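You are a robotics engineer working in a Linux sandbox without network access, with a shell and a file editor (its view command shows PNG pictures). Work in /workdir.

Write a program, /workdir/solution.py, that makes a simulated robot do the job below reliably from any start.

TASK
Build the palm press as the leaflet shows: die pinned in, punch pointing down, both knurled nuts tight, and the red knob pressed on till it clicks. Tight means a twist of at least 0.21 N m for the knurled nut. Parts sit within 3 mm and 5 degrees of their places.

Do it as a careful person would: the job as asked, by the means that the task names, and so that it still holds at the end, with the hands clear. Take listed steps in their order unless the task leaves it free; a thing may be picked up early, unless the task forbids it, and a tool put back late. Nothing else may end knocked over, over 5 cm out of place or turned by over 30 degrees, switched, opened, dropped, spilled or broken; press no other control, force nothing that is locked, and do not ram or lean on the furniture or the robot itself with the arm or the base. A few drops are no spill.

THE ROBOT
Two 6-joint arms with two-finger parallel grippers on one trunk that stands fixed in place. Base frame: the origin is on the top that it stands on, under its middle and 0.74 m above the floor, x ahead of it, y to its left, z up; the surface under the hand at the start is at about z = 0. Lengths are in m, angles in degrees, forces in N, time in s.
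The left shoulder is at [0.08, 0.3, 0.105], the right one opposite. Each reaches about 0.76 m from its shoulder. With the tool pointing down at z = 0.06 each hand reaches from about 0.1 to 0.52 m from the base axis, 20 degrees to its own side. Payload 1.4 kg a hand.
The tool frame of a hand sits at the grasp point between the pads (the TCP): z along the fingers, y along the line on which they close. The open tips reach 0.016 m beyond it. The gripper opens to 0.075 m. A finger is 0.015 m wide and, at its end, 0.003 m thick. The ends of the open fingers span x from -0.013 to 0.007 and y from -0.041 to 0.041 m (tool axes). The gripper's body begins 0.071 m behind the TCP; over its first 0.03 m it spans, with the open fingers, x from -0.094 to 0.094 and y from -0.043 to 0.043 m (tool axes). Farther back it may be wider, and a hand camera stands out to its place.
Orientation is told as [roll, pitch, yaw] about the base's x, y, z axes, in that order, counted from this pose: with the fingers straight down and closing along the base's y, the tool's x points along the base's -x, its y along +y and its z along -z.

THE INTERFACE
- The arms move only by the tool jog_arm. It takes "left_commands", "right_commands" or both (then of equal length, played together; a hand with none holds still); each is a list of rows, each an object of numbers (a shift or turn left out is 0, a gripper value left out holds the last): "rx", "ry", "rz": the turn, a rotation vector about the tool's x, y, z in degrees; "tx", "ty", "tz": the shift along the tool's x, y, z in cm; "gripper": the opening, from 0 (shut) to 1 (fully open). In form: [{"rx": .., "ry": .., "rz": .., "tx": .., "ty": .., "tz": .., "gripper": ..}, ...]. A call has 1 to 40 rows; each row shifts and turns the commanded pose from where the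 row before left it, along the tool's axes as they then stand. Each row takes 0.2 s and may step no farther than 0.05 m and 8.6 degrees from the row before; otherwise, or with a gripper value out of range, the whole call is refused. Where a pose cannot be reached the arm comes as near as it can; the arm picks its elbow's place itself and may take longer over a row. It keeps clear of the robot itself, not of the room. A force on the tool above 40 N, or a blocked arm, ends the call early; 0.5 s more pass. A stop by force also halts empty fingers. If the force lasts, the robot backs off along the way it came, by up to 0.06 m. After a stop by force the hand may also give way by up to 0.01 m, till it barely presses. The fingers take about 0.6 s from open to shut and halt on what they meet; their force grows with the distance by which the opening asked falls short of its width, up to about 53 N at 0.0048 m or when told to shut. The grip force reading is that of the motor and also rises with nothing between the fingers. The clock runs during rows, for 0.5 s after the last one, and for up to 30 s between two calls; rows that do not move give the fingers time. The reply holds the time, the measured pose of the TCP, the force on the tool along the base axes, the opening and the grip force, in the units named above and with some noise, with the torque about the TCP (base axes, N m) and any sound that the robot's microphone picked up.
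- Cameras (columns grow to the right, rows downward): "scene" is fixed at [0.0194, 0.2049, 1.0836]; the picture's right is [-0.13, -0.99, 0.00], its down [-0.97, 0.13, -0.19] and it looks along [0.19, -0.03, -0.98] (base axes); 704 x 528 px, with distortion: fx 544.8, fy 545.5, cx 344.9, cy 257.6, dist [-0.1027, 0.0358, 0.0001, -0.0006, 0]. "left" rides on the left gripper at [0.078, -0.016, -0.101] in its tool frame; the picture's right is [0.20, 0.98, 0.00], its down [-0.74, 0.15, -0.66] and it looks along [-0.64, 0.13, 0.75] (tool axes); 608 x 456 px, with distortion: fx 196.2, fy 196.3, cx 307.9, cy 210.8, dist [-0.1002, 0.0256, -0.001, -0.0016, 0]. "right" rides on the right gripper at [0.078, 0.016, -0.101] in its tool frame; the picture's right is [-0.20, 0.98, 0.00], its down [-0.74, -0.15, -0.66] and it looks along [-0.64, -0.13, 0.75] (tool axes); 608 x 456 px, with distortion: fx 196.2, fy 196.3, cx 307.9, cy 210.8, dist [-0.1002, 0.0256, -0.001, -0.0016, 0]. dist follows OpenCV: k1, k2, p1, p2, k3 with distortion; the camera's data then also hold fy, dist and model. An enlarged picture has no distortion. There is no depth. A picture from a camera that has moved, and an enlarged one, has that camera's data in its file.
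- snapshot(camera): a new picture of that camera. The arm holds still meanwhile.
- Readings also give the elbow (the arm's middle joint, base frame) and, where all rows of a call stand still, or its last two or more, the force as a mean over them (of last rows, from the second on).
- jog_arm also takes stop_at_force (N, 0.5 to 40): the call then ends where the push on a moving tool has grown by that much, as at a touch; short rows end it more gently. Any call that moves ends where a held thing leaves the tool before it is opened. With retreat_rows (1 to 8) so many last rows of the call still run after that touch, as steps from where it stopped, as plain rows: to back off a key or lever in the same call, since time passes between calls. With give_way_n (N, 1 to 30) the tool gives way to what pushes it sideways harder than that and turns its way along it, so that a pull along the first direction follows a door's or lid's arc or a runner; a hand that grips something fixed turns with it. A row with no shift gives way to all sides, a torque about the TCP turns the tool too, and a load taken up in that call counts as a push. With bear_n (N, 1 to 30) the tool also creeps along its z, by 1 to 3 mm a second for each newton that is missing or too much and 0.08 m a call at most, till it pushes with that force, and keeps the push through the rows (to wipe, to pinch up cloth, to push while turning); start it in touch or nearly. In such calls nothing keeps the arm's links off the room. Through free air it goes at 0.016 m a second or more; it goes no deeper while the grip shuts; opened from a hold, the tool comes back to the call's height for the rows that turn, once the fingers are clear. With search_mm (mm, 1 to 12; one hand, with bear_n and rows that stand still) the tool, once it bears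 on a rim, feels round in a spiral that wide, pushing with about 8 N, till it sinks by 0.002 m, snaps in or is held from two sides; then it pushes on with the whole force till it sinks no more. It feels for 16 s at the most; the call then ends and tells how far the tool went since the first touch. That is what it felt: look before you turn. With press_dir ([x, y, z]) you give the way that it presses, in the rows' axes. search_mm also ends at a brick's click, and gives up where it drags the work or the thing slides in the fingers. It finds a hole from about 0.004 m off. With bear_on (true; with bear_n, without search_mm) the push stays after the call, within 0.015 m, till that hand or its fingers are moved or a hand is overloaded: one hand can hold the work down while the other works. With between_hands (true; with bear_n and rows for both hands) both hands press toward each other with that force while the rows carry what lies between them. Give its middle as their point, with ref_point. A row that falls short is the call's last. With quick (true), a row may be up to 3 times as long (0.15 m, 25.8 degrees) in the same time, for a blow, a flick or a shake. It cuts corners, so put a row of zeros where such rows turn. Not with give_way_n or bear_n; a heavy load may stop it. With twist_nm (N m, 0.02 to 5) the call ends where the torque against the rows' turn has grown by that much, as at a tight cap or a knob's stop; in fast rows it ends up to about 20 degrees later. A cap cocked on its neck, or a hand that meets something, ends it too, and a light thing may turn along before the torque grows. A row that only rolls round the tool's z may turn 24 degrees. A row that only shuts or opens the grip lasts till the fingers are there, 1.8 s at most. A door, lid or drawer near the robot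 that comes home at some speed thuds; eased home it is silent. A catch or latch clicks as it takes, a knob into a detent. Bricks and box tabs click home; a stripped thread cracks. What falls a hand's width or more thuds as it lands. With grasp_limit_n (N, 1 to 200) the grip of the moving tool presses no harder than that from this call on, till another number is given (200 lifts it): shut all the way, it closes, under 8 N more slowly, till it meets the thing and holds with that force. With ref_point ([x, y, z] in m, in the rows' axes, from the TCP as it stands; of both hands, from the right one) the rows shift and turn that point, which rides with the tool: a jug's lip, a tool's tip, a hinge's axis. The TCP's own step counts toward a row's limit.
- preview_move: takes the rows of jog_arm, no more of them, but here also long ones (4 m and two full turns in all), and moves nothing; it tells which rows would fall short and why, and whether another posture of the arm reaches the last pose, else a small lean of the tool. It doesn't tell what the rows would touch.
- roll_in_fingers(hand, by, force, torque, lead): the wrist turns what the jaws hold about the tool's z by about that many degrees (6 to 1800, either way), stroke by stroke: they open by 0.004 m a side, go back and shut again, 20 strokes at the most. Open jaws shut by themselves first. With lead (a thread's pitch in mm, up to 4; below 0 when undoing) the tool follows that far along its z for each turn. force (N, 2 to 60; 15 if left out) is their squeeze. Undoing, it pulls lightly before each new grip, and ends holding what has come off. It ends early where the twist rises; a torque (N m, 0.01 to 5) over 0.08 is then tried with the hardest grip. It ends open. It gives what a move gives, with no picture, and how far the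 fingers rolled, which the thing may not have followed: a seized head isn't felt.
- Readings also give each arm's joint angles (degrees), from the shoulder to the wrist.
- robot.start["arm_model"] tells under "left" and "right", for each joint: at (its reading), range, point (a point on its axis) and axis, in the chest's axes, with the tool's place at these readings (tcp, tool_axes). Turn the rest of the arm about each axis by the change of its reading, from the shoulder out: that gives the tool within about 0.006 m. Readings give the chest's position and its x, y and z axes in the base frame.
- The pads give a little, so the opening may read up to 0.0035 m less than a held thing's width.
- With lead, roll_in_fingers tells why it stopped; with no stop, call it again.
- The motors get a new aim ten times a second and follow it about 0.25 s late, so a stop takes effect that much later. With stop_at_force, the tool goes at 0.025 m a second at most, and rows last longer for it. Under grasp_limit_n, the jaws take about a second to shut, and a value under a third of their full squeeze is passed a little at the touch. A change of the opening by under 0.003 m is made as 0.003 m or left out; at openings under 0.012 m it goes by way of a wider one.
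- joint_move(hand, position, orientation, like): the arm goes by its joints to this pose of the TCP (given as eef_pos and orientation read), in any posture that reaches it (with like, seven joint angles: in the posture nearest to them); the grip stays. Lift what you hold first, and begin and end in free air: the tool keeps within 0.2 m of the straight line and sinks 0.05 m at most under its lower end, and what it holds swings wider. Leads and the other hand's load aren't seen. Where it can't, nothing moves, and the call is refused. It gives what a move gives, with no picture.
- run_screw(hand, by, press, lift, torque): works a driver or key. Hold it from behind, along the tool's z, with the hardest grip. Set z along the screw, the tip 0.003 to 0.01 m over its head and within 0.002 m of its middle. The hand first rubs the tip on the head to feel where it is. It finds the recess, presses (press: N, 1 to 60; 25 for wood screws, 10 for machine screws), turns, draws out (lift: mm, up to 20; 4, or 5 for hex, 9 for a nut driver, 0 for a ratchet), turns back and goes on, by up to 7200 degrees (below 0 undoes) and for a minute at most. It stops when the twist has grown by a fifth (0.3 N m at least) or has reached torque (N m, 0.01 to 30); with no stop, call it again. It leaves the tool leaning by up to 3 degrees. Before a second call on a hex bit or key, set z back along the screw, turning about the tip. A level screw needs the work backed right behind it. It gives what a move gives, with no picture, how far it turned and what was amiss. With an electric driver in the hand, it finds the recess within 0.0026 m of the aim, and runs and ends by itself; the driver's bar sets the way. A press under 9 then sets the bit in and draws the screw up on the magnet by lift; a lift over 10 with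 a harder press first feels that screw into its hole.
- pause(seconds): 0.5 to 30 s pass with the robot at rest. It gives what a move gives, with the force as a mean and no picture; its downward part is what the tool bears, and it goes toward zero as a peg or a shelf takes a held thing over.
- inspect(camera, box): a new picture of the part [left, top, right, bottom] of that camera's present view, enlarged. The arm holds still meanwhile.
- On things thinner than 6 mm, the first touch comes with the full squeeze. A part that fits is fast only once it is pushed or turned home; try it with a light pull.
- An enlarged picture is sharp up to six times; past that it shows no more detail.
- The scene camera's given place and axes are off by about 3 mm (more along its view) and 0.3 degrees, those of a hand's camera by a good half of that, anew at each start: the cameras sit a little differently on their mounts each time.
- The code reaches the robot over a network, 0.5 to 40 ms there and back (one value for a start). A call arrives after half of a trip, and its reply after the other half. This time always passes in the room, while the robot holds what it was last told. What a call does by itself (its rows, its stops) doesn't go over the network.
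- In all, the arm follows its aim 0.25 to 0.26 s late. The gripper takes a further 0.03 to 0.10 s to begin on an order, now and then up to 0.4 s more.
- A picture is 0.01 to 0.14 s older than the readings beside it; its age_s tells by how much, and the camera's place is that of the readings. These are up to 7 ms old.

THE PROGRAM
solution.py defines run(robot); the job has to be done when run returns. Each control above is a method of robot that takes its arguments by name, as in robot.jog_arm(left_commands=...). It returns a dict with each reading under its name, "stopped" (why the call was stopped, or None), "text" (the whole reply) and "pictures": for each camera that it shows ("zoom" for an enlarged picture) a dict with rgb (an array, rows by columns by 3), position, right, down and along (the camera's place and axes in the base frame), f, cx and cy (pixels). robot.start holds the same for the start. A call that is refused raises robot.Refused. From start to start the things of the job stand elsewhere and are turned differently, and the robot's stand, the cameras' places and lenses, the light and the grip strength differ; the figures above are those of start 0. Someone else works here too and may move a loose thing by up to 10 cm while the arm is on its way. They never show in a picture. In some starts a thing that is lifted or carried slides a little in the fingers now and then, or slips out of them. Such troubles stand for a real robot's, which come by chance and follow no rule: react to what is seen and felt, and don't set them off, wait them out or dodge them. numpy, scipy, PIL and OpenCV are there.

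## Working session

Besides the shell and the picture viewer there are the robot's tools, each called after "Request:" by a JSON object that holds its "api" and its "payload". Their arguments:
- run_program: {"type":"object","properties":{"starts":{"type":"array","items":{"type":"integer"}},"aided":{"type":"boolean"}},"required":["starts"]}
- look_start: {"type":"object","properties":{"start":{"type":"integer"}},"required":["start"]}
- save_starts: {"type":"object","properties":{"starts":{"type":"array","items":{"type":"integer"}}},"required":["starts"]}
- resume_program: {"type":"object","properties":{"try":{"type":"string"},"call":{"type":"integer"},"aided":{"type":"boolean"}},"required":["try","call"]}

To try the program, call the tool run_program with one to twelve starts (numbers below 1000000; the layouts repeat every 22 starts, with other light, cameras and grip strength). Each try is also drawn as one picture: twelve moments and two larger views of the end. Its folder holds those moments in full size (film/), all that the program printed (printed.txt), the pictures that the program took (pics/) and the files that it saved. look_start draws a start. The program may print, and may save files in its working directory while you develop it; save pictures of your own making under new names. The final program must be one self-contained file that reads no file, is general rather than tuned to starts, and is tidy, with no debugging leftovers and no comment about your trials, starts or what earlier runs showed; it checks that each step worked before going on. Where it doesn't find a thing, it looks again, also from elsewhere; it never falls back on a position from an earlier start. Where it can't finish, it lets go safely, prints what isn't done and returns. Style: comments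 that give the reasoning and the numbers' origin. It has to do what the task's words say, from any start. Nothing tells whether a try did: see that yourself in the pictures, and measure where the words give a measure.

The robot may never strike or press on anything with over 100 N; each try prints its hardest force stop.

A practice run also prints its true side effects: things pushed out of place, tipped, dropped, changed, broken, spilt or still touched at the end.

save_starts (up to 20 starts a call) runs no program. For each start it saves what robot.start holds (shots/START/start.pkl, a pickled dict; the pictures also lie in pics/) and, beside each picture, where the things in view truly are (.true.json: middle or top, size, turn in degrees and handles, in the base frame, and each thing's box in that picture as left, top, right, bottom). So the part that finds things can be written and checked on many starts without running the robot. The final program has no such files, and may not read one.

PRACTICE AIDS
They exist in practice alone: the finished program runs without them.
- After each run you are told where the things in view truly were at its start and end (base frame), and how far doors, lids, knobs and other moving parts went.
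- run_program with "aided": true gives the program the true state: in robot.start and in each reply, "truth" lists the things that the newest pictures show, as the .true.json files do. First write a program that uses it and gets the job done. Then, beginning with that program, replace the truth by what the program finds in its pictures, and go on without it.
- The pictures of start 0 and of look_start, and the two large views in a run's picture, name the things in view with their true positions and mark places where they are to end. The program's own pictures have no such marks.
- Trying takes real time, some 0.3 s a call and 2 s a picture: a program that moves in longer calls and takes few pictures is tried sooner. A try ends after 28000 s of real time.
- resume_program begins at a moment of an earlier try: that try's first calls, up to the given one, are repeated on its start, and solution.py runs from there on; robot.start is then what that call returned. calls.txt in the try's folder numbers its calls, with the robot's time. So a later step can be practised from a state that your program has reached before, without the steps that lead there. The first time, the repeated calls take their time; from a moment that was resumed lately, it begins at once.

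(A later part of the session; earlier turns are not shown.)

```bash
cd /workdir/dev; cat src/50_table.py src/55_finding.py
```

```text
# ---------------------------------------------------------------- keeping clear of things

ROOMY = 30 * MM     # clearances are told up to this much
# The camera mast leans back from its foot at the origin; each arm stands on a foot of its own.
# The table stands in a corner: walls rise a little beyond its far edge and its right edge.
FIXTURES = [Thing(Kind("mast foot", [Cylinder(110, (0, 45)), Cylinder(75, (0, 130))]), np.eye(4)),
            Thing(Kind("mast", [Cylinder(60, (0, 700))]), pose(ry(-15 * DEG), (0, 0, 0.08))),
            Thing(Kind("far wall", [Box((700, 800), (-900, 900), (0, 900))]), np.eye(4)),
            Thing(Kind("right wall", [Box((-500, 800), (-900, -760), (0, 900))]), np.eye(4))]
LIFTED = np.array([-12, 75, 82, 90]) * DEG      # joints 2 to 5: hand drawn in, 0.3 m high
ARM_FOOT = Kind("arm foot", [Cylinder(90, (0, 140))])
ARM_LINK = Kind("arm link", [Cylinder(2 * LINK_RADIUS / MM, (-30, 290))])
WHOLE_HAND = Kind("hand", [Box((-96, 96), (-45, 45), (-125, 16)), Cylinder(80, (-260, -125), at=(-44, 0))])


def nearest(points, things, cap=ROOMY):
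    """For each row of points (rows by points by 3), the least distance to any of the things."""
    least = np.full(len(points), cap)
    low, high = points.min(1) - cap, points.max(1) + cap
    for thing in things:
        corners = thing.corners
        rows = np.flatnonzero(((low < corners.max(0)) & (high > corners.min(0))).all(1))
        if len(rows):
            row, column = np.nonzero(((points[rows] > corners.min(0) - cap)
                                      & (points[rows] < corners.max(0) + cap)).all(2))
            if len(row):
                np.minimum.at(least, rows[row], thing.distance(points[rows[row], column]))
    return least


def carried(tools, points):
    """Points of the tool's frame, for each of the tool poses."""
    return points @ tools[:, :3, :3].transpose(0, 2, 1) + tools[:, None, :3, 3]


class Table:
    """What is known to stand on the table, and both arms."""

    def __init__(self, robot):
        self.arms = [Arm(robot, side) for side in MIRROR]
        self.scene = Camera(robot, "scene")
        self.things, self.base, self.fallen = [], None, set()
        self.random = np.random.default_rng(0)

    def other(self, arm):
        return self.arms[arm is self.arms[0]]

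    def best(self, kind):
        """The likeliest things of a kind, as many as the job has of it."""
        return sorted((thing for thing in self.things if thing.kind is kind),
                      key=lambda thing: -thing.score - 2 * thing.built)[:kind.count]

    def standing(self, *but):
        """The things that no hand holds."""
        return [thing for thing in self.things
                if thing not in but and all(thing is not arm.held for arm in self.arms)]

    def lose(self, thing, near):
        """Forget a part that has fallen or tipped near this point, which is returned."""
        self.things.remove(thing)
        self.fallen.add(thing.kind)
        return near

    def floor(self, points):
        """The height of what lies under these points: the table, or the plate of the press."""
        if self.base is None:
            return np.zeros(np.shape(points)[:-1])
        plate = BASE.solids[0]
        inside = (np.abs(apply(inv(self.base.T), points)[..., :2]) < plate.high[:2]).all(-1)
        return inside * plate.high[2]

    def bodies(self, arm):
        """An arm's foot, links and hand, as things to keep clear of or to look past."""
        joints = forward(arm.side, arm.q)[1][0] + arm.error.terms[10:13]
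        ways = np.diff(joints[:3], axis=0)
        return [Thing(ARM_FOOT, pose(at=(ARM_BASE[arm.side] + arm.error.terms[10:13]) * [1, 1, 0])),
                *(Thing(ARM_LINK, pose(tipping(way), start)) for way, start in zip(ways, joints)),
                Thing(WHOLE_HAND, arm.pose)]

    def clearance(self, arm, q, gap, things, load=None, floor=True):
        """For rows of joint angles: how far the arm, and a load (tool-frame points), keep clear."""
        q = np.atleast_2d(q)
        tools, joints = arm.fix @ arm.error.tool(q), forward(arm.side, q)[1]
        skin = hand_skin(arm.side, gap)
        points = carried(tools, skin if load is None else np.vstack([skin, load]))
        around = things + FIXTURES + self.bodies(self.other(arm))
        least = nearest(points, around + self.bodies(arm)[:1])
        if floor:
            least = np.minimum(least, points[..., 2].min(1))
        links = link_points(joints) + arm.error.terms[10:13]
        least = np.minimum(least, nearest(links, around, ROOMY + LINK_RADIUS) - LINK_RADIUS)
        # The hand against its own upper arm.
        upper = links[:, :7, None] - points[:, None, ::8]
        return np.minimum(least, np.linalg.norm(upper, axis=3).min((1, 2)) - LINK_RADIUS)

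    def route(self, arm, goal, gap):
        """Rows of joint angles from here to `goal` that keep 20 mm clear, less only at the ends."""
        things, load = self.standing(), arm.load
        ends = self.clearance(arm, [arm.q, goal], gap, things, load)
        # Detours go toward the lifted posture, and at random if that is not enough.
        lifted = [np.r_[q[0], LIFTED, q[5]] for q in (arm.q, goal)]
        for attempt in range(150):
            share = (0, 0.15, 0.3, 0.5, 0.75, 1)[attempt] if attempt < 6 else self.random.uniform(0, 1, (2, 6))
            stops = np.array([arm.q, goal]) + share * (np.array(lifted) - [arm.q, goal])
            if attempt >= 6:
                stops += self.random.normal(0, 15 * DEG * attempt / 150, (2, 6))
            if attempt and joint_room(stops).min() < 3 * DEG:
                continue
            path = rows_through(arm.side, np.vstack([arm.q, stops, goal]))
            places = forward(arm.side, np.vstack([arm.q, path]))[0][:, :3, 3]
            gone = np.cumsum(np.linalg.norm(np.diff(places, axis=0), axis=1))
            need = np.minimum(ends[0] + 0.2 * gone, ends[1] + 0.2 * (gone[-1] - gone)) - 3 * MM
            if (self.clearance(arm, path, gap, things, load) > np.minimum(need, 20 * MM)).all():
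                return path
        raise Trouble(f"no free way for the {arm.side} arm")

    def travel(self, arm, q, gap=None):
        """Take the arm to joint angles q through free air; an empty hand sets its gap on the way."""
        arm.fix = np.eye(4)
        path = self.route(arm, q, max(arm.opening, gap or 0))
        arm.follow(path, None if gap is None else np.full(len(path), gap))

    def withdraw(self, arm):
        """Go straight up till the hand and its load are 15 mm clear, or as far as the arm gets."""
        path = arm.joints([raised(arm.pose, height) for height in np.arange(8, 170, 8) * MM])
        path = path[np.cumprod(joint_room(path) > 0.5 * DEG) > 0]
        if len(path):
            room = self.clearance(arm, path, arm.opening, self.standing(), arm.load)
            enough = room >= min(15 * MM, room.max())
            arm.follow(path[:enough.argmax() + 1], free=False)

    def park(self, arm):
        """Draw the arm in and swing it to its own side, unless it is there."""
        parked = np.r_[-25 * DEG, LIFTED, 0]
        if np.abs(arm.q - parked).max() > 5 * DEG:
            self.travel(arm, parked)


def rows_through(side, stops):
    """Joint angles along straight pieces between stops: 25 mm or 7 degrees a row, eased at the ends."""
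    fine = np.vstack([np.linspace(a, b, 20) for a, b in zip(stops, stops[1:])])
    T = forward(side, fine)[0]
    moves = np.linalg.norm(np.diff(T[:, :3, 3], axis=0), axis=1) / (25 * MM)
    turns = np.linalg.norm(turn_of(T[1:, :3, :3] @ T[:-1, :3, :3].transpose(0, 2, 1)), axis=1) / (7 * DEG)
    gone = np.r_[0, np.cumsum(np.maximum(moves, turns) + 1e-9)]
    n = int(gone[-1]) + 3
    pace = np.cumsum(np.minimum(np.minimum(np.arange(n) + 1, n - np.arange(n)) / 2.5, 1))
    return np.column_stack([np.interp(pace / pace[-1] * gone[-1], gone, joint) for joint in fine.T])


# ---------------------------------------------------------------- finding things on the table

CELL = 2 * MM
TABLE_TOP = np.moveaxis(np.mgrid[-0.06:0.68:CELL, -0.68:0.62:CELL, 0.01:0.011], 0, -1)[:, :, 0]
# A thing's score is the sum of two shares: of its paint and edges, and of the edges that fit within
# a pixel. From LIKELY on it is kept, and from SURE on it needs no second look.
LIKELY, SURE = 1.0, 1.27


def among_things(table, camera, picture, *but):
    """Tell the picture what stands in its view: the things known for sure and the robot itself."""
    things = [thing for thing in table.standing(*but) if thing.score > SURE] + FIXTURES[:2]
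    for arm in table.arms:
        things += table.bodies(arm)[:1 if arm is camera else None]
        if arm.held and arm.held not in but:
            things.append(Thing(arm.held.kind, arm.pose @ arm.grip))
    picture.hiders = picture.hiders + [(thing.kind.solids, thing.T) for thing in things]
    return picture


def from_arms(points):
    """How far points of the table lie from the nearer arm's foot."""
    return np.min([np.linalg.norm(points[..., :2] - foot[:2], axis=-1) for foot in ARM_BASE.values()], axis=0)


def guesses(table, view, patch, kinds):
    """Each way in which one of the kinds could lie so as to cover about this patch of table."""
    pixel, area = view.project(patch.mean(0)), len(patch) * CELL ** 2
    for kind in kinds:
        floors = (0, PLATE_TOP * MM) if kind in table.fallen else (0,)
        for (number, rest), floor in itertools.product(enumerate(kind.rests), floors):
            still = kind.round and abs(rest[2, 2]) > 0.99
            half = any(abs((rest @ alike @ inv(rest))[2, 2] - 1) < 0.01 for alike in kind.alike[1:])
            for yaw in (0,) if still else range(0, 180 if half else 360, 12):
                T = raised(spin(yaw * DEG) @ rest, floor)
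                painted = apply(T, kind.painted)
                middle = (painted.min(0) + painted.max(0)) / 2
                move = view.on_level(pixel, middle[2])[0] - middle
                shadow = view.on_level(view.project(painted + move), patch[:, 2].mean())[:, :2]
                # Part of it may be hidden, or it may run together with a neighbour.
                if (0.3 < area / cv2.contourArea(cv2.convexHull(np.float32(shadow))) < 3
                        and (kind not in PARTS or from_arms(move) < 0.6 and abs(table.floor(move) - floor) < MM)):
                    yield number > 0, Thing(kind, pose(at=move) @ T)


def doubt_of(T, across, yaw):
    """The covariance of a lying thing's pose; height and lean are open where it is propped up."""
    propped = np.abs(T[2, :3]).max() < np.cos(3 * DEG)
    return spread(across, 4, 5, yaw) if propped else spread(across, 1, 0.5, yaw)


def in_view(picture, kind, T):
    """1 if three quarters of the thing show. A few edges of a hidden thing may fit by chance."""
    return min(picture.shows(apply(T, kind.skin)).mean() / 0.75, 1)


def best_guess(picture, options, slide, tries=2):
    """The option that the picture bears out best, after each has been slid and fitted; or None."""
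    clues, slid, fitted = {}, [], []
    for thing in options:
        kind = thing.kind
        if kind not in clues:
            clues[kind] = Clues(picture, thing.middle, kind.radius / 25)
        slid.append((*clues[kind].slide(kind, thing.T, slide), kind))
    slid.sort(key=lambda result: -result[0])
    slid = sorted(((merit * in_view(picture, kind, T), T, kind) for merit, T, kind in slid[:20]),
                  key=lambda result: -result[0])
    for kind in clues:
        for merit, T, _ in [result for result in slid if result[2] is kind][:tries]:
            if merit > max(0.25, 0.7 * slid[0][0]):
                T = clues[kind].slide(kind, T, 4 * MM)[1]
                reaches = np.array([4, 3, 2, 1.2]) / clues[kind].scale
                T, agreement, _ = fit(kind.solids, T, [picture], doubt_of(T, 6, 6),
                                      [*np.maximum(reaches, 3), 3, 2], kind.middle)
                score = (clues[kind].match(kind, T, 1)[0] + agreement) * in_view(picture, kind, T)
                fitted.append(Thing(kind, T, float(score)))
    if options: note("guess", picture, *((lambda t: (t.kind, t.T))(max(fitted, key=lambda t: t.score)) if fitted else ()), n=len(options), best=sorted([(round(t.score, 2), t.kind.name) for t in fitted])[::-1][:3], at=options[0].middle)
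    return max(fitted, key=lambda thing: thing.score, default=None)


def admit(table, thing):
    """Take a find into the list of things, unless a better one takes the same room."""
    if thing is None or thing.score < LIKELY:
        return False
    rivals = [other for other in table.standing() if other.overlaps(thing)]
    if any(rival.score >= thing.score or rival.built or rival is table.base for rival in rivals):
        return False
    table.things = [other for other in table.things if other not in rivals] + [thing]
    return True


def find_leaflet(table, picture):
    """Try the leaflet all over the far table: bright paper, a green panel, darker table round it."""
    bright = ramp(picture.smooth.sum(2) / picture.grey.sum(), 1.2, 1.6)
    green = paints(picture.smooth, picture.grey, 40)["green"]
    rest = LEAFLET.rests[0]
    paper = np.array([(0, y, z) for y in range(-200, 201, 50) for z in (6, 95, 140, 230, 285)])
    panel = np.array([(0, y, z) for y in (-168, -140, -100, -73) for z in (19, 48, 76)])
    around = np.array([(0, y, -14) for y in range(-200, 201, 50)] + [(0, y, z) for y in (222, -222) for z in (10, 30)])
    places = np.mgrid[0.4:0.66:0.008, -0.4:0.4:0.01, 0:1].reshape(3, -1).T
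    best = 0, None
    for yaw in np.arange(-30, 31, 3) * DEG:
        merit = 0
        for points, image in ((paper, bright), (panel, green), (around, 1 - bright)):
            pixels = picture.project(apply(spin(yaw) @ rest, points * MM) + places[:, None])
            merit += cv2.remap(image, np.float32(pixels), None, cv2.INTER_LINEAR, borderValue=0.3).mean(1) / 3
        best = max(best, (merit.max(), pose(rz(yaw), places[merit.argmax()]) @ rest), key=lambda pair: pair[0])
    known = table.best(LEAFLET)
    note("leaflet", merit=best[0], at=apply(best[1], LEAFLET.middle), yaw=yaw_of(best[1]) / DEG)
    if 2 * best[0] > (known[0].score if known else 1.44):
        T = fit(LEAFLET.solids, best[1], [picture], spread(6, 0.5, 0.5, 2), (6, 4, 3, 2), LEAFLET.middle)[0]
        note("leaflet", picture, LEAFLET, T, at=apply(T, LEAFLET.middle))
        table.things = [thing for thing in table.things if thing not in known] + [Thing(LEAFLET, T, 2 * best[0])]


def identify(table, camera, wide, paint, patch, kinds):
    """What makes this patch of paint, if anything known does. Upright things are tried first."""
    options = list(guesses(table, wide, patch, [kind for kind in kinds if kind.paint == paint]))
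    if not options:
        return None
    points = np.vstack([patch[::5], *(thing.corners for _, thing in options)])
    picture = among_things(table, camera, camera.look(points))
    keep_patch(picture, paint, patch)
    slide, best = 0.8 * np.linalg.norm(patch - patch.mean(0), axis=1).max() + 4 * MM, None
    for tipped in (False, True):
        found = best_guess(picture, [thing for other, thing in options if other == tipped], slide, 2 + 2 * tipped)
        if found and (best is None or found.score > best.score + 0.1):
            best = found
        if best and best.score > SURE + 0.15 and best.kind not in table.fallen:
            break
    return best


def find_rod(table, camera, block):
    """The rod is hard to see by its paint, so try it in each of the block's two holes."""
    options = [Thing(ROD, block.T @ shift(x * MM, 0, 6 * MM)) for x in (26.5, -26.5)]
    if all(in_view(camera.view(), ROD, rod.T) == 1 for rod in options):
        picture = among_things(table, camera, camera.look(np.vstack([rod.corners for rod in options])), block)
        picture.hiders.append(([Box((-50, 50), (-25, 25), (0, 21))], block.T))
        admit(table, best_guess(picture, options, 3 * MM))


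def survey(table, camera, kinds=LOOSE):
    """Add the things that show in this camera's view. Returns the places that were not made out."""
    wide = among_things(table, camera, camera.snapshot())
    keep_patch(wide, None, None)
    # What has fallen may lie on the plate of the press as well, so that is searched just over its top.
    ground = TABLE_TOP.copy()
    if table.fallen & set(kinds):
        ground[table.floor(ground) > 0, 2] = (PLATE_TOP + 1) * MM
    pixels = wide.project(ground).astype(np.float32)
    # A hand's camera judges nothing from a view that is flatter than 30 degrees.
    rays = ground - wide.eye
    framed = (((pixels > 2) & (pixels < wide.size - 3)).all(2) & (rays @ wide.T[:3, 2] > 0)
              & (np.linalg.norm(rays[..., :2], axis=2) < (2.5 if camera is table.scene else 1.75) * wide.eye[2]))
    image = cv2.remap(wide.rgb, pixels, None, cv2.INTER_LINEAR, borderMode=cv2.BORDER_REPLICATE)
    unsure = []
    for paint, sure in paints(cv2.blur(np.float32(image), (2, 2)), wide.grey, 70 * MM / CELL).items():
        left, changed = (sure > 0.5) & framed & ((paint != "green") | (table.floor(ground) == 0)), True
        for _ in range(12):
            if changed:
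                covered = left.copy()
                covered[left] = ~wide.shows(ground[left])
                left &= cv2.dilate(np.uint8(covered), np.ones((5, 5), np.uint8)) == 0
                # Slivers along known things go; holes and shadows within one thing are bridged.
                left = cv2.morphologyEx(np.uint8(left), cv2.MORPH_OPEN, np.ones((3, 3), np.uint8)) > 0
                labels = cv2.connectedComponents(cv2.dilate(np.uint8(left), np.ones((3, 3), np.uint8)))[1]
            patch = left & (labels == np.bincount(labels[left], minlength=1).argmax())
            if patch.sum() < 15:
                break
            found = identify(table, camera, wide, paint, ground[patch], kinds)
            changed = admit(table, found)
            if changed:
                wide.hiders.append((found.kind.solids, found.T))
            else:
                left &= ~patch
            if found and 0.6 < found.score < SURE:
                unsure.append(np.r_[found.middle[:2], table.floor(found.middle) + 12 * MM])
    for block in table.best(BLOCK) if ROD in lacking(table, kinds) else ():
        find_rod(table, camera, block)
    return unsure


def lacking(table, kinds):
    """Those of the kinds of which not every one has been seen for sure."""
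    return [kind for kind in kinds if sum(thing.score > SURE for thing in table.best(kind)) < kind.count]


def lookouts(table):
    """Postures with the hand about 0.2 m high and bent down as far as it goes."""
    for arm, swing, (shoulder, elbow), roll in itertools.product(
            table.arms, range(-105, 106, 15), ((-25, 106), (10, 70)), (-100, -50, 0, 50, 100)):
        yield arm, np.array([swing, shoulder, elbow, 84, 90, roll]) * DEG


def well_seen(table, arm, q, spots):
    """Which spots of the table the hand's camera sees steeply and near enough from joint angles q."""
    view = among_things(table, arm, arm.view(arm.error.tool(q)[0]))
    rays = spots - view.eye
    near = np.linalg.norm(rays[:, :2], axis=1) < 1.5 * view.eye[2]
    near[near] = view.shows(spots[near], 25) & view.shows(spots[near] + 30 * MM * UP, 25)
    return near


def look_over(table, kinds, centre=(0.25, 0), radius=1.0):
    """Survey the table round this point, from lookout after lookout, till these kinds are found."""
    spots = TABLE_TOP[5::20, 5::20].reshape(-1, 3)
    spots = spots + np.outer(table.floor(spots) + 2 * MM, UP)
    spots = spots[(np.linalg.norm(spots[:, :2] - centre[:2], axis=1) < radius)
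                  & (from_arms(spots) < 0.56) & (from_arms(spots) > 0.08)]
    options = [(arm, q + table.random.normal(0, 1.5 * DEG, 6) * [3, 1, 1, 0, 0, 3])
               for arm, q in lookouts(table) if arm.held is None]
    least, doubted = max(len(spots) // 100, 1), []
    for _ in range(12):
        sure = [thing for thing in table.standing() if thing.score > SURE]
        spots = spots[nearest(spots[:, None], sure + FIXTURES) > 10 * MM]
        if not lacking(table, kinds) or not len(spots):
            break
        seen = [well_seen(table, arm, q, spots).sum() for arm, q in options]
        for k in np.argsort(seen)[::-1]:
            arm, q = options[k]
            table.park(table.other(arm))
            if table.clearance(arm, q, FULL_GAP, table.standing())[0] > 25 * MM:
                break
        if seen[k] < least:
            break
        del options[k]
        table.travel(arm, q, FULL_GAP)
        unsure = survey(table, arm)
        note("lookout", side=arm.side, q=str(np.round(q / DEG)), gain=int(seen[k]), of=len(spots), lack=[k.name for k in lacking(table, kinds)])
        spots = spots[~well_seen(table, arm, q, spots)]
        # What was not made out gets a second look, from elsewhere.
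        for place in unsure:
            if sum(norm(place - other) < 30 * MM for other in doubted) < 2:
                doubted.append(place)
                spots = np.vstack([spots, np.tile(place, (8, 1))])
    if not lacking(table, PARTS):
        table.things = [thing for thing in table.things if thing in table.best(thing.kind)]
```

```bash
cd /workdir/dev; cat src/60_survey.py; sed -n 1,270p src/70_handling.py
```

```text
# ---------------------------------------------------------------- learning the arms' errors

def locate_camera(table, pictures, starts, covariance, reaches):
    """Fit the base from each start; returns the camera's true pose, the agreement and the covariance."""
    picture = pictures[0]
    seen, agreement, covariance = max(
        (fit(BASE.solids, start, pictures, covariance, reaches, apply(inv(start), picture.eye))
         for start in starts), key=lambda result: result[1])
    camera = table.base.T @ inv(seen) @ picture.T
    for each in pictures: note("base", each, BASE, seen, ag=agreement, moved=between(picture.T, camera))
    return camera, agreement, covariance


def learn_from_base(table, arm, loose):
    """One sighting for the arm's error model; `loose` while the camera may be several degrees off."""
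    picture = arm.look(table.base.corners, 25 if loose else 10)
    base = table.base.T
    starts = [base]
    if loose:
        clues = Clues(picture, base[:3, 3], 2.5 * MM)
        for _ in range(2):
            middle = picture.project(base[:3, 3])
            old, new = picture.rays([middle, middle + clues.match(BASE, base, 20)[1]])
            swing = turn(np.cross(old, new) / norm(old) / norm(new))
            base = pose(swing, picture.eye - swing @ picture.eye) @ base
        starts = [nudged(base, np.r_[0, 0, 0, new / norm(new) * roll * DEG]) for roll in (0, -4, 4)]
    camera, agreement, covariance = locate_camera(
        table, [picture], starts, spread(20, 20, 5, 5) if loose else spread(5, 5, 1.5, 1.5),
        (20, 14, 10, 8, 5, 4, 3, 2) if loose else (10, 6, 4, 3, 2))
    if agreement > 0.55:
        arm.error.learn(arm.q, camera, covariance)
    return agreement > 0.55


def views_of_base(table, arm):
    """Postures that differ in every joint and from which the hand's camera sees the base."""
    toward = np.arctan2(*(table.base.T[:3, 3] - ARM_BASE[arm.side])[1::-1])
    # Heading (from the line to the base), tilt, the tool's distance from the base, its height.
    for heading, tilt, back, height in ((0, 25, 60, 230), (-45, 30, 40, 240), (-85, 15, 0, 220),
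                                        (-20, 45, 100, 220), (20, 20, 130, 210), (50, 35, 40, 230),
                                        (90, 15, 30, 215), (10, 25, -10, 215)):
        heading = toward + heading * DEG
        at = table.base.T[:3, 3] + rz(heading) @ [-back * MM, 0, height * MM]
        # The wrist bends only so far: lean the hand outward till the arm reaches the pose.
        poses = [nudged(hand(at, heading, tilt * DEG), np.r_[0, 0, 0, rz(toward) @ [0, -lean * DEG, 0]])
                 for lean in range(0, 40, 5)]
        q = arm.error.joints(poses)
        q = q[joint_room(q) > 4 * DEG][:1]
        if len(q) and table.clearance(arm, q, FULL_GAP, table.standing())[0] > 25 * MM:
            yield q[0]


def calibrate(table, arm):
    learnt = 0
    for q in views_of_base(table, arm):
        table.travel(arm, q)
        learnt += learn_from_base(table, arm, loose=learnt < 3)
    if learnt < 4:
        raise Trouble(f"the {arm.side} hand's camera does not make out the press base")


def find_base(table, camera):
    """Look for the base with this camera; a hand first turns to the middle of the table."""
    for arm in table.arms:
        table.park(arm)
    if camera in table.arms:
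        table.travel(camera, np.r_[50 * DEG, LIFTED, 0])
    table.things = []
    survey(table, camera, [BASE])
    if not table.things:
        raise Trouble("the press base is not in view")
    T = table.best(BASE)[0].T
    table.base = Thing(BASE, shift(*T[:2, 3]) @ spin(yaw_of(T)))
    table.things = [table.base]


def set_up(table):
    """Find the base, learn both arms' errors from it, and look the table over."""
    for camera in (table.scene, *table.arms):
        try:
            find_base(table, camera)
            for arm in table.arms:
                table.park(table.other(arm))
                arm.error.forget()
                calibrate(table, arm)
                if arm is table.arms[0]:
                    # The arm knows better than that first view where on the table the base is.
                    table.base.T = arm.error.recentre() @ table.base.T
                table.travel(arm, np.r_[35 * DEG, LIFTED, 0])
                find_leaflet(table, arm.snapshot())
            return look_over(table, [*PARTS, BLOCK, REST])
        except Trouble as trouble:
            last = trouble
    raise last


# ---------------------------------------------------------------- choosing a grip

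SPARE_GAP = 14 * MM     # the fingers open this much wider than the part to go round it
SQUEEZE = 8 * MM        # this much narrower to hold it; the full force comes from 4.8 mm on
LET_GO = 5 * MM         # and this much to let go of it in the press
LIFT = 45 * MM          # a part goes straight up so far: over its neighbours, the rod out of its block
# The table lets the hand lean about 40 degrees to its back and 50 to the camera's side.
ANY_TILT = (-44, -37, -30, -20, -10, 0, 10, 20, 30, 40, 47, 54)


class Grip:
    """The tool's pose in a part's frame, and the width that the fingers close on."""

    def __init__(self, T, width, tilt=0.0, key=None, slant=(0, 0, 0)):
        self.T, self.width, self.tilt, self.key, self.slant = T, width, tilt, key, slant

    def over(self, T, height):
        """The tool's pose on its way down to the part at T; `slant` is that way's in the part's frame."""
        return pose(at=height * (UP + T[:3, :3] @ self.slant)) @ T @ self.T


def closing_axes(kind, T, axis):
    """The directions, level or nearly, in which the fingers can close along this axis of a part at T."""
    if kind.round and not axis[2]:
        if abs(T[2, 2]) > 0.98:
            return [T[:3, :3] @ rz(angle * DEG) @ axis for angle in range(0, 360, 15)]
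        across = np.cross(T[:3, 2], UP)
        return [across / norm(across), -across / norm(across)]
    return [T[:3, :3] @ axis * sense for sense in (1, -1) if abs(T[2, :3] @ axis) < 0.35]


def grips_on(kind, T, tilts, floor):
    """Ways to take a part that lies at T: pads level, fingers down or leaning along the pads."""
    floor = max(floor, apply(T, kind.corners)[:, 2].min())
    for number, (point, axis, width, below) in enumerate(kind.grips):
        pinch = apply(T, point)
        for (way, closing), tilt in itertools.product(enumerate(closing_axes(kind, T, axis)), np.array(tilts) * DEG):
            rot = hand(pinch, np.arctan2(-closing[0], closing[1]), tilt)[:3, :3]
            rot = turn(np.cross(rot[:, 1], closing)) @ rot
            by_socket = kind is RAM and number == BY_SOCKET
            if by_socket:
                # The socket is only 8 mm long, so the tips' leading corner goes right up to the plate.
                if rot[:, 2] @ T[:3, 2] > -0.6 or T[2, 2] > 0.9:
                    continue
                pad = np.array([-7 * MM * np.sign(rot[:, 0] @ T[:3, 2]), 0, TIP_DEPTH])
            else:
                # The lowest corner of the 14 mm wide tips stays 2.5 mm over the table. Where that
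                # leaves too little of the pads on a low part, the pinch moves toward that corner.
                drop = min(below, pinch[2] - floor - 2.5 * MM) - 7 * MM * abs(np.sin(tilt))
                depth = max(TIP_DEPTH - drop / np.cos(tilt), 0)
                aside = min(max(depth - 14 * MM, 0) / max(np.tan(abs(tilt)), 0.1), 5 * MM) * np.sign(tilt)
                pad = np.array([aside, 0, min(depth, 14 * MM)])
            grip = inv(T) @ pose(rot, pinch - rot @ pad)
            # Grips that differ only by a turn of a round part serve alike at the other end.
            key = (number, *np.round(grip[2] * [20, 20, 20, 500]), round(norm(grip[:2, 3]) * 500),
                   0 if kind.round else way)
            yield Grip(grip, width, tilt, key, 0.5 * UP * by_socket)


class Seat:
    """A part's place in the press: its pose T there, and how it gets there.

    entries: heights over T at which it meets something that it has to slip over or into, the
    first one first; marks: the points of the part that meet it; slides: it may be let go on the
    way down, once the post comes near the palm; flat: 0 to 1, the merit left to a hand that leans
    over 50 degrees there, which is low for parts that are better stood up on the table first.
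    """

    def __init__(self, table, kind, x, y, z, entries, marks=((0, 0, 0),), slides=False, hover=12, flat=0.1):
        self.kind, self.T = kind, table.base.T @ shift(x * MM, y * MM, z * MM)
        self.entries, self.marks, self.slides = np.array(entries) * MM, np.array(marks) * MM, slides
        self.hover, self.flat = self.entries[0] + hover * MM, flat

    def poses(self):
        turns = [spin(angle * DEG) for angle in range(0, 360, 15)] if self.kind.round else [np.eye(4)]
        return [self.T @ turned @ alike for turned in turns for alike in self.kind.alike]


def comfort(q):
    """0 to 1: room to the joints' ends, and distance from the wrist's singular sideways posture."""
    room = np.minimum(joint_room(q), 75 * DEG - np.abs(np.nan_to_num(q[..., 4]) - np.pi / 2)).min(-1)
    return np.where(room > 1.5 * DEG, np.minimum(room / (8 * DEG), 1), 0)


def joints_above(arm, tools, heights):
    """Joint angles for each tool pose raised by each of the heights."""
    raised_tools = np.repeat(np.array(tools)[:, None], len(heights), axis=1)
    raised_tools[..., 2, 3] += heights
    return arm.error.joints(raised_tools).reshape(len(tools), len(heights), 6)


def pick_merit(table, arm, thing, T, grip, q):
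    """0 to 1 for a pick with joint angles q (from the grip up); 0 where the hand has no room."""
    gap = min(grip.width + SPARE_GAP, FULL_GAP)
    room = table.clearance(arm, q, gap, table.standing(thing), floor=False).min()
    skin = apply(grip.T, hand_skin(arm.side, gap))
    itself = Thing(thing.kind, np.eye(4)).distance(skin).min()
    room = min(room, apply(T @ grip.T, BODY_SKIN[arm.side])[:, 2].min())
    clear = room > 2 * MM and itself > 1 * MM and apply(T, skin)[:, 2].min() > 1.5 * MM
    return min(room / (15 * MM), 1) if clear else 0


def plan_seating(table, arm, seat, grip, thing, planned=()):
    """The best of the seat's equal poses for this grip: (merit, pose, height to let go at)."""
    poses = [T for T in [*planned, *seat.poses()] if (T @ grip.T)[2, 2] < 0.1]
    if not poses:
        return 0, None, None
    heights = np.linspace(0, seat.hover, int(seat.hover / (6 * MM)) + 2)
    q = joints_above(arm, [T @ grip.T for T in poses], heights[[0, -1]])
    if seat.kind is NUT:
        # There has to be room for a quarter turn clockwise.
        q = np.hstack([q, joints_above(arm, [T @ spin(-90 * DEG) @ grip.T for T in poses], [0])])
    # The nearer arm is the stiffer and the more exact one.
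    merits = (comfort(q) * (1 - 0.3 * np.abs(np.nan_to_num(q[:, 0, 5])) / np.pi)
              * (1.25 - norm(seat.T[:2, 3] - ARM_BASE[arm.side][:2])))
    merits *= np.interp([np.arccos(-(T @ grip.T)[2, 2] * 0.999) / DEG for T in poses], (42, 50), (1, seat.flat))
    best = 0, None, None
    for k in np.argsort(-merits)[:8]:
        if merits[k] <= best[0]:
            break
        path = joints_above(arm, [poses[k] @ grip.T], heights)[0]
        room = table.clearance(arm, np.nan_to_num(path), grip.width + LET_GO, table.standing(thing))
        lowest = 0
        if seat.slides:
            lowest = 1 + max(np.flatnonzero(room < 5 * MM), default=-1)
            if lowest >= len(heights) or heights[lowest] > 60 * MM:
                continue
        least = room[lowest:].min()
        merit = merits[k] * np.interp(least, (-1 * MM, 0, 5 * MM), (0, 0.5, 1)) * (1 - 3 * heights[lowest])
        if merit > best[0]:
            best = merit, poses[k], heights[lowest]
    return best


def reachable_grips(table, thing, T, tilts):
    """(merit, arm, grip, joint path) for each grip on the part at T that an arm reaches; best first."""
    options, grips = [], list(grips_on(thing.kind, T, tilts, table.floor(apply(T, thing.kind.middle))))
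    for arm in table.arms if grips else ():
        paths = arm.error.joints([grip.over(T, height) for grip in grips
                                  for height in np.linspace(0, LIFT, 4)]).reshape(-1, 4, 6)
        for grip, path, ease in zip(grips, paths, comfort(paths)):
            if ease > 0:
                # Grips near 15 degrees give the camera its best view of the part in the fingers.
                liking = (1 - 0.25 * abs(grip.tilt - 15 * DEG)) * (1 - 0.1 * abs(path[0, 5]) / np.pi)
                liking *= 0.1 ** sum(np.abs(path[0] - q).max() < 20 * DEG for q in arm.shunned)
                options.append((ease * liking, arm, grip, path))
    return sorted(options, key=lambda option: -option[0])


class Plan:
    """Which arm takes a part by which grip, the pose it goes to, and how far over it it is let go."""

    def __init__(self, merit=0.0, arm=None, grip=None, goal=None, release=0.0):
        self.merit, self.arm, self.grip, self.goal, self.release = merit, arm, grip, goal, release


def tipped(kind, T):
    """How far a part is from upright; lying on a face that it is gripped by counts as worse."""
    on_grip_face = not kind.round and abs(T[2, :3] @ kind.grips[0][1]) > 0.7
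    return min(lean_of(T @ alike) for alike in kind.alike) + 45 * DEG * on_grip_face


def plan_direct(table, thing, T, seat, seatings):
    """The best way from pose T on the table straight to the seat; `seatings` saves work between calls."""
    best = Plan()
    tilts = ANY_TILT if tipped(thing.kind, T) > 30 * DEG else range(-10, 41, 10)
    for merit, arm, grip, path in reachable_grips(table, thing, T, tilts):
        if merit <= best.merit:
            break
        if (arm, grip.key) not in seatings:
            seatings[arm, grip.key] = grip, plan_seating(table, arm, seat, grip, thing)
        like, (seating, goal, release) = seatings[arm, grip.key]
        if merit * seating > best.merit:
            merit *= seating * pick_merit(table, arm, thing, T, grip, path)
            if merit > best.merit:
                best = Plan(merit, arm, grip, goal @ spin(yaw_of(like.T @ inv(grip.T)) * thing.kind.round), release)
    return best


def free_spots(table, thing):
    """Places on the table with room for the part and a hand, well apart, the roomiest first."""
    spots = np.mgrid[0.14:0.43:0.02, -0.5:0.51:0.02, 0.01:0.02].reshape(3, -1).T
    room = nearest(spots[:, None], table.standing(thing) + FIXTURES, 0.2) - thing.kind.radius
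    merit = np.minimum(room, 0.06) - 0.3 * np.abs(from_arms(spots) - 0.28) - 0.03 * np.abs(spots[:, 1])
    chosen = []
    for k in np.argsort(-merit):
        if room[k] > 10 * MM and all(norm(spots[k] - other) > 0.06 for other in chosen):
            chosen.append(spots[k])
    return chosen[:12]


def ways_to_set_down(arm, kind, T, grip):
    """Poses over the origin that a turn about the closing axis brings the part into.

    Yields (merit, the rest, the pose to let go at). Where the hand would meet the table first, the
    part is let go a little short of its rest or a few millimetres over it, and settles by itself.
    """
    closing, skin = grip.T[:3, 1], apply(grip.T, hand_skin(arm.side, grip.width + LET_GO))
    ups = [(rest @ alike)[2, :3] for rest, alike in itertools.product(kind.rests, kind.alike)]
    if kind.round and abs(closing[2]) < 0.5:
        ups = [np.cross(closing, UP) * side * norm(up[:2]) + up[2] * UP for up in ups for side in (1, -1)]
    elif kind.round:
        ups = [T[2, :3]]
    for k, up in enumerate(ups):
        if abs(up @ closing) > 0.1 or any(up @ earlier > 0.99 for earlier in ups[:k]):
            continue
        rot, options = tipping(T[:3, :3] @ up).T @ T[:3, :3], []
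        for short in (0, 8, -8, 16, -16):
            goal = kind.resting(rot @ turn(closing * short * DEG))
            drop = max(3 * MM - apply(goal, skin)[:, 2].min(), 0)
            options.append((1 - abs(short) / 40 - drop / (20 * MM), kind.resting(rot), raised(goal, drop)))
        merit, rest, goal = max(options, key=lambda option: option[0])
        # The pin and the rod stand on a few millimetres, so they are not stood up from lying.
        stood_up = kind in (PIN, ROD) and up[2] > 0.9 and T[2, 2] < 0.9
        if merit > 0.2 and (goal @ grip.T)[2, 2] < -0.5 and not stood_up:
            yield merit, rest, goal


def placings(spots):
    return [shift(*spot[:2]) @ spin(yaw * DEG) for spot in spots for yaw in range(0, 360, 30)]


def plan_relay(table, thing, seat, seatings):
    """A place and pose on the table from which the part can be seated, or else stands more upright."""
    kind, best, tried = thing.kind, Plan(), {}
    places, now = placings(free_spots(table, thing)), tipped(kind, thing.T)
    options = []
    for merit, arm, grip, path in reachable_grips(table, thing, thing.T, ANY_TILT)[:120]:
        merit *= pick_merit(table, arm, thing, thing.T, grip, path)
        for ease, rest, goal in ways_to_set_down(arm, kind, thing.T, grip) if merit and places else ():
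            if tipped(kind, rest) < now + 15 * DEG:
                options.append((merit * ease, arm, grip, rest, goal))
    for merit, arm, grip, rest, goal in sorted(options, key=lambda option: -option[0]):
        # Without a way on to the seat, a move is still worth something if it rights the part,
        # and a little if it only gives the fingers more room.
        anyway = 0.1 if tipped(kind, rest) < now - 35 * DEG else 0.002
        q = joints_above(arm, [place @ goal @ grip.T for place in places], np.linspace(0, LIFT, 4))
        merits, looked = merit * comfort(q) * np.linspace(1, 0.9, len(q)), 0
        for k in np.argsort(-merits):
            if merits[k] * (1 if len(tried) < 40 else anyway) <= best.merit or looked >= 6:
                break
            value = merits[k] * pick_merit(table, arm, thing, places[k] @ goal, grip, q[k])
            if value > best.merit:
                name, looked = tuple(np.round((places[k] @ rest)[:3].ravel(), 2)), looked + 1
                if name not in tried and len(tried) < 40:
                    tried[name] = plan_direct(table, thing, places[k] @ rest, seat, seatings).merit
                value *= max(min(tried.get(name, 0) / 0.5, 1), anyway)
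                if value > best.merit:
                    best = Plan(value, arm, grip, places[k] @ goal)
                if value > 0.7 * merit:
                    return best
    return best


# ---------------------------------------------------------------- picking up

class NotThere(Trouble):
    """A thing is not where it was taken to be."""

    def __init__(self, text, thing):
        super().__init__(text)
        self.thing = thing


def lookalikes(kind, T):
    """What a part seen from afar may turn out to be, itself included."""
    if kind in (COLLAR, SPRING) and abs(T[2, 2]) > 0.9:
        # From straight above the two look alike; a view from close by shows their heights.
```

```bash
cd /workdir/dev; sed -n 271,520p src/70_handling.py
```

```text
        return [Thing(twin, shift(*T[:2, 3])) for twin in (COLLAR, SPRING)]
    if kind is RAM and lean_of(T) > 5 * DEG:
        # The plate shows from afar, but hardly on which side its dark punch is.
        along = shift(*apply(T, kind.middle)[:2]) @ spin(heading_of(T))
        return [Thing(RAM, T), *(Thing(RAM, along @ spin(yaw) @ rest) for rest in RAM.rests for yaw in (0, np.pi))]
    return []


def measure_lying(table, arm, thing, covariance, slide):
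    """Measure a part from the hand that is about to take it; returns the new covariance."""
    kind = thing.kind
    picture = among_things(table, arm, arm.look(thing.corners, 6 + slide / MM), thing)
    merit, T = Clues(picture, thing.middle, kind.radius / 25).slide(kind, thing.T, slide)
    T, agreement, covariance = fit(kind.solids, T, [picture], covariance, (10, 7, 5, 3, 3, 2), kind.middle)
    note("lying", picture, kind, T, merit=merit, ag=agreement, moved=between(thing.T, T), at=apply(T, kind.middle))
    best = best_guess(picture, lookalikes(kind, T), 10 * MM, 13) if slide > 10 * MM else None
    if best and best.score > LIKELY and (best.kind is not kind or kind is RAM and best.T[:3, 2] @ T[:3, 2] < 0.98):
        thing.kind, thing.T, thing.score = best.kind, best.T, best.score
        raise Trouble(f"from close by it is a {best.kind.name} that leans {lean_of(best.T) / DEG:.0f} degrees")
    if merit + agreement < 0.85:
        raise NotThere(f"the {kind.name} is not where it was seen", thing)
    thing.T = T
    return covariance


def measure_held(table, arm):
    """Measure how the part sits in the fingers. It may have slid or turned along the pads."""
    thing, tool = arm.held, arm.pose
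    kind, thing.T = thing.kind, tool @ arm.grip
    if kind is SPRING:
        # From this near its coils would be taken for its rims. The pads centre it, and its
        # bore leaves 2.5 mm of play on the stud for what it may slide.
        arm.grip = shift(y=-apply(arm.grip, kind.middle)[1]) @ arm.grip
        return
    picture = arm.look(thing.corners, 12)
    picture.hiders += [(other.kind.solids, other.T) for other in table.things if other.built]
    reaches = (14, 10, 7, 5, 3, 3, 2)
    T, agreement, _ = fit(kind.solids, thing.T, [picture], spread(1.5, 1.0, 1.5, 1.5), reaches, kind.middle)
    note("held", picture, kind, T, ag=agreement, moved=between(thing.T, T), grip=apply(inv(tool) @ T, kind.middle))
    keep_held(picture, arm, T)
    expected = thing.agreement or 0.6
    if agreement < 0.85 * expected or norm(between(thing.T, T)[:3]) > 1.5 * MM:
        axes = np.kron(np.eye(2), tool[:3, :3])
        along_pads = axes @ np.diag(np.r_[np.array([3, 0.7, 3]) * MM, np.array([1, 5, 1]) * DEG] ** 2) @ axes.T
        pinch, to_beat = apply(inv(thing.T), tool[:3, 3]), agreement + 0.08
        for tip, down in itertools.product((0, 7, -7, 15, -15, 24, -24), (0, 3, 6, 10)):
            if abs(tip) > 10 and agreement > 0.8 * expected:
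                break
            start = tool @ pose(ry(tip * DEG), -down * MM * tool[2, :3] * [1, 0, 1]) @ arm.grip
            slid, merit, _ = fit(kind.solids, start, [picture], along_pads, reaches, pinch)
            if merit > max(to_beat, agreement + 0.02):
                T, agreement = slid, merit
        note("slid", picture, kind, T, ag=agreement, moved=between(thing.T, T), grip=apply(inv(tool) @ T, kind.middle))
    if agreement < max(0.3, 0.45 * expected):
        raise Trouble(f"the {kind.name} does not sit in the fingers as it was taken")
    thing.T, thing.agreement, arm.grip = T, agreement, inv(tool) @ T


def pick(table, arm, thing, grip):
    table.park(table.other(arm))
    gap = min(grip.width + SPARE_GAP, FULL_GAP)
    table.travel(arm, arm.error.joints(grip.over(thing.T, LIFT))[0], gap)
    covariance = measure_lying(table, arm, thing, doubt_of(thing.T, 5, 4) + spread(0, 1.7, 0.5, 0), 15 * MM)
    arm.line(grip.over(thing.T, 20 * MM))
    measure_lying(table, arm, thing, covariance + spread(1, 0.5, 0.3, 0.3), 3 * MM)
    arm.line(grip.over(thing.T, 2 * MM), 6 * MM)
    arm.settle(thing.T @ grip.T, 0.8 * MM)
    before = arm.pose
    arm.width = grip.width
    arm.set_gap(grip.width + 3 * MM)
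    arm.set_gap(grip.width - SQUEEZE, 3 * MM)
    note("shut", gap=arm.opening, force=arm.reply[arm.side + "_grip_force"], aim=between(thing.T @ grip.T, before),
         pulled=between(before, arm.pose))
    if not arm.holding:
        raise NotThere(f"the fingers closed to {arm.opening / MM:.0f} mm on the {thing.kind.name}", thing)
    arm.held, arm.grip, thing.agreement, thing.score = thing, inv(arm.pose) @ thing.T, 0.0, 2.0
    measure_held(table, arm)
    arm.line(raised(arm.pose, LIFT), 6 * MM)
    if not arm.holding:
        raise Trouble(f"the {thing.kind.name} stayed behind")


def lower(arm, goal, height, step):
    """Go down the line over `goal` to this height; False if the part is held up on the way."""
    for _ in range(30):
        now = arm.height_over(goal)
        if now < height + 1.5 * MM:
            return True
        aim = max(height, now - step)
        arm.line(raised(goal, aim) @ inv(arm.grip), 3 * MM, free=False)
        note("lower", aim=aim, off=between(raised(goal, aim), arm.pose @ arm.grip), force=arm.reply[arm.side + "_contact_force"], push=arm.push)
        astray = norm(between(goal, arm.pose @ arm.grip)[:2])
        if astray > 6 * MM:
            raise Trouble(f"the {arm.held.kind.name} is pushed {astray / MM:.0f} mm aside")
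        if arm.height_over(goal) - aim > 0.7 * (now - aim) and arm.push > 6 * MM:
            break
    return False


def let_go(table, arm, T):
    """Stop pushing, open the fingers a little and go up; the part is left at T."""
    arm.send(arm.joints(arm.pose) + arm.bias)
    arm.set_gap(arm.opening + LET_GO + 2 * MM, 4 * MM)
    arm.held.T, arm.held = T, None
    table.withdraw(arm)


def set_down(table, arm, goal):
    """Put the held part on the table at about this pose.

    Unless it stands upright there, it may still roll or tip; then it is forgotten, and the place
    where to look for it is returned.
    """
    thing = arm.held
    table.travel(arm, arm.error.joints(raised(goal, LIFT) @ inv(arm.grip))[0])
    above = raised(goal, 10 * MM) @ inv(arm.grip)
    arm.line(above, 6 * MM)
    arm.settle(above, 1.5 * MM)
    # The table's height is known to a few millimetres here, so feel for it.
    lower(arm, goal, -10 * MM, 3 * MM)
    let_go(table, arm, raised(arm.pose @ arm.grip, -arm.height_over(goal)))
    if tipped(thing.kind, goal) < 3 * DEG and abs(thing.corners[:, 2].min()) < 3 * MM:
        return None
    return table.lose(thing, thing.middle)


def put_aside(table, arm):
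    """Set the held part down on a free spot, if the arm can in one of its resting poses."""
    thing, grip = arm.held, Grip(inv(arm.grip), arm.width)
    thing.T = arm.pose @ arm.grip
    goals = [goal for _, _, goal in ways_to_set_down(arm, thing.kind, thing.T, grip)]
    goals.sort(key=lambda goal: tipped(thing.kind, goal))
    for goal in [*goals, thing.kind.resting(thing.T[:3, :3])]:
        poses = [place @ goal for place in placings(free_spots(table, thing))]
        q = joints_above(arm, [T @ grip.T for T in poses], np.linspace(0, LIFT, 4))
        for k in np.argsort(-comfort(q), kind="stable")[:20]:
            if comfort(q[k]) > 0 and table.clearance(arm, q[k], arm.width, table.standing()).min() > -MM:
                return set_down(table, arm, poses[k])
    raise Trouble(f"there is no place to set the {thing.kind.name} down")


# ---------------------------------------------------------------- seating

def stud_points(table):
    """For each stud, points on its tip and its foot."""
    return [apply(table.base.T, np.array([(x + dx, y + dy, z) for z in (POST_TOP + 8, STUD_TOP)
                                          for dx, dy in ((4, 0), (-4, 0), (0, 4), (0, -4))]) * MM)
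            for x, y in POSTS]


def with_press(table, arm, picture):
    """Tell the picture about the parts that are built in or held."""
    if arm.held:
        arm.held.T = arm.pose @ arm.grip
    picture.hiders = picture.hiders + [(t.kind.solids, t.T) for t in table.things
                                       if t.built or t is arm.held]
    return picture


def sight_press(table, arm, doubt):
    """Correct the hand's pose, which may be `doubt` mm off, by pictures of the base and the studs."""
    view = with_press(table, arm, arm.view())
    studs = [points for points in stud_points(table) if view.shows(points).mean() > 0.3]
    pictures = [arm.look(table.base.corners)] + [arm.look(points, 12) for points in studs]
    camera, agreement, _ = locate_camera(
        table, [with_press(table, arm, picture) for picture in pictures], [table.base.T],
        spread(doubt, doubt, doubt / 4, doubt / 4), (16, 10, 6, 4, 3, 2))
    # Built-in parts cover much of the base; few edges suffice if they lie just where they should.
    moved = norm(apply(arm.view().T @ inv(camera), table.base.middle) - table.base.middle)
    if agreement < (0.25 if moved < 2 * doubt * MM else 0.4):
        raise NotThere("the press is not where it was seen", table.base)
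    arm.fix = camera @ inv(arm.error.tool(arm.q)[0] @ arm.error.seat())


def beside(table, arm, tool):
    """A pose near `tool` from which the held part does not cover the studs."""
    def studs_in_view(T):
        view = arm.view(T)
        view.hiders = [(arm.held.kind.solids, T @ arm.grip)]
        return with_press(table, arm, view).shows(np.vstack(stud_points(table))).mean()

    options = [tool @ shift(y=y * MM) for y in (0, 25, -25, 35, -35)]
    options = [T for T in options if joint_room(arm.joints(T))[0] > DEG and table.clearance(
        arm, arm.joints(T), arm.width, table.standing(), arm.load)[0] > 6 * MM] or [tool]
    return max(options, key=lambda T: studs_in_view(T) - 8 * norm(T[:3, 3] - tool[:3, 3]))


def hover(table, arm, seat, goal):
    """Carry the part over its seat, steered by pictures of it and of the press."""
    waiting = beside(table, arm, raised(goal, seat.hover) @ inv(arm.grip))
    table.travel(arm, arm.error.joints(waiting)[0])
    arm.settle(waiting, 2.5 * MM)
    measure_held(table, arm)
    sight_press(table, arm, 2)
    above = raised(goal, seat.hover) @ inv(arm.grip)
    arm.line(above, 6 * MM)
    arm.settle(above, 1 * MM if seat.hover > seat.entries[0] + 20 * MM else 2.5 * MM)


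def line_up(table, arm, seat, goal, entry):
    """Look again, and bring the part's marks to 2.5 mm over what they have to enter."""
    measure_held(table, arm)
    sight_press(table, arm, 0.6)
    above = raised(goal, entry + 2.5 * MM) @ inv(arm.grip)
    arm.line(above, 4 * MM)
    arm.settle(above, 0.5 * MM, apply(arm.grip, seat.marks))
    note("start", off=between(above, arm.pose))


def insert(table, arm, seat, goal, release):
    """Lower the part over or into each thing that it meets, down to `release` over its seat."""
    for entry in seat.entries[seat.entries >= release]:
        if not lower(arm, goal, entry + 4 * MM, 15 * MM):
            raise Trouble(f"the {seat.kind.name} is held up {arm.height_over(goal) / MM:.0f} mm over its place")
        for attempt in range(4):
            if attempt or entry == seat.entries[0] or not seat.slides:
                line_up(table, arm, seat, goal, entry)
            if lower(arm, goal, max(release, entry - 6 * MM), 4 * MM) or arm.height_over(goal) < entry - 4 * MM:
                break
            arm.feel_for_hole()
            note("felt", off=between(goal, arm.pose @ arm.grip), text=arm.reply["stopped"])
            if arm.height_over(goal) < entry - 4 * MM:
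                break
            arm.line(raised(goal, entry + 4 * MM) @ inv(arm.grip), 4 * MM, free=False)
        else:
            raise Trouble(f"the {seat.kind.name} does not go in")
    if not lower(arm, goal, release, 15 * MM) and arm.height_over(goal) > release + 5 * MM:
        raise Trouble(f"the {seat.kind.name} is held up {arm.height_over(goal) / MM:.0f} mm over its place")
    note("down", by=arm.height_over(goal))


def seen_at(table, arm, thing, T):
    """Look for a part at about pose T in the press. Returns its pose as measured, or None."""
    def shown(tool):
        view = among_things(table, arm, arm.view(tool), thing)
        return view.shows(apply(T, thing.kind.skin)).mean()

    others = sorted(views_of_base(table, arm), key=lambda q: -shown(arm.error.tool(q)[0]))[:2]
    for q in [None] * int(shown(arm.pose) > 0.4) + others:
        if q is not None:
            table.travel(arm, q, FULL_GAP)
        sight_press(table, arm, 2)
        picture = among_things(table, arm, arm.look(apply(T, thing.kind.corners), 10), thing)
        seen, agreement, _ = fit(thing.kind.solids, T, [picture], spread(0.7, 2.5, 1.5, 1.5),
                                 (14, 10, 7, 5, 3, 3, 2), thing.kind.middle)
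        note("after", picture, thing.kind, seen, ag=agreement, off=between(T, seen), shown=shown(arm.pose))
        if agreement > 0.35:
            return seen
    return None
```

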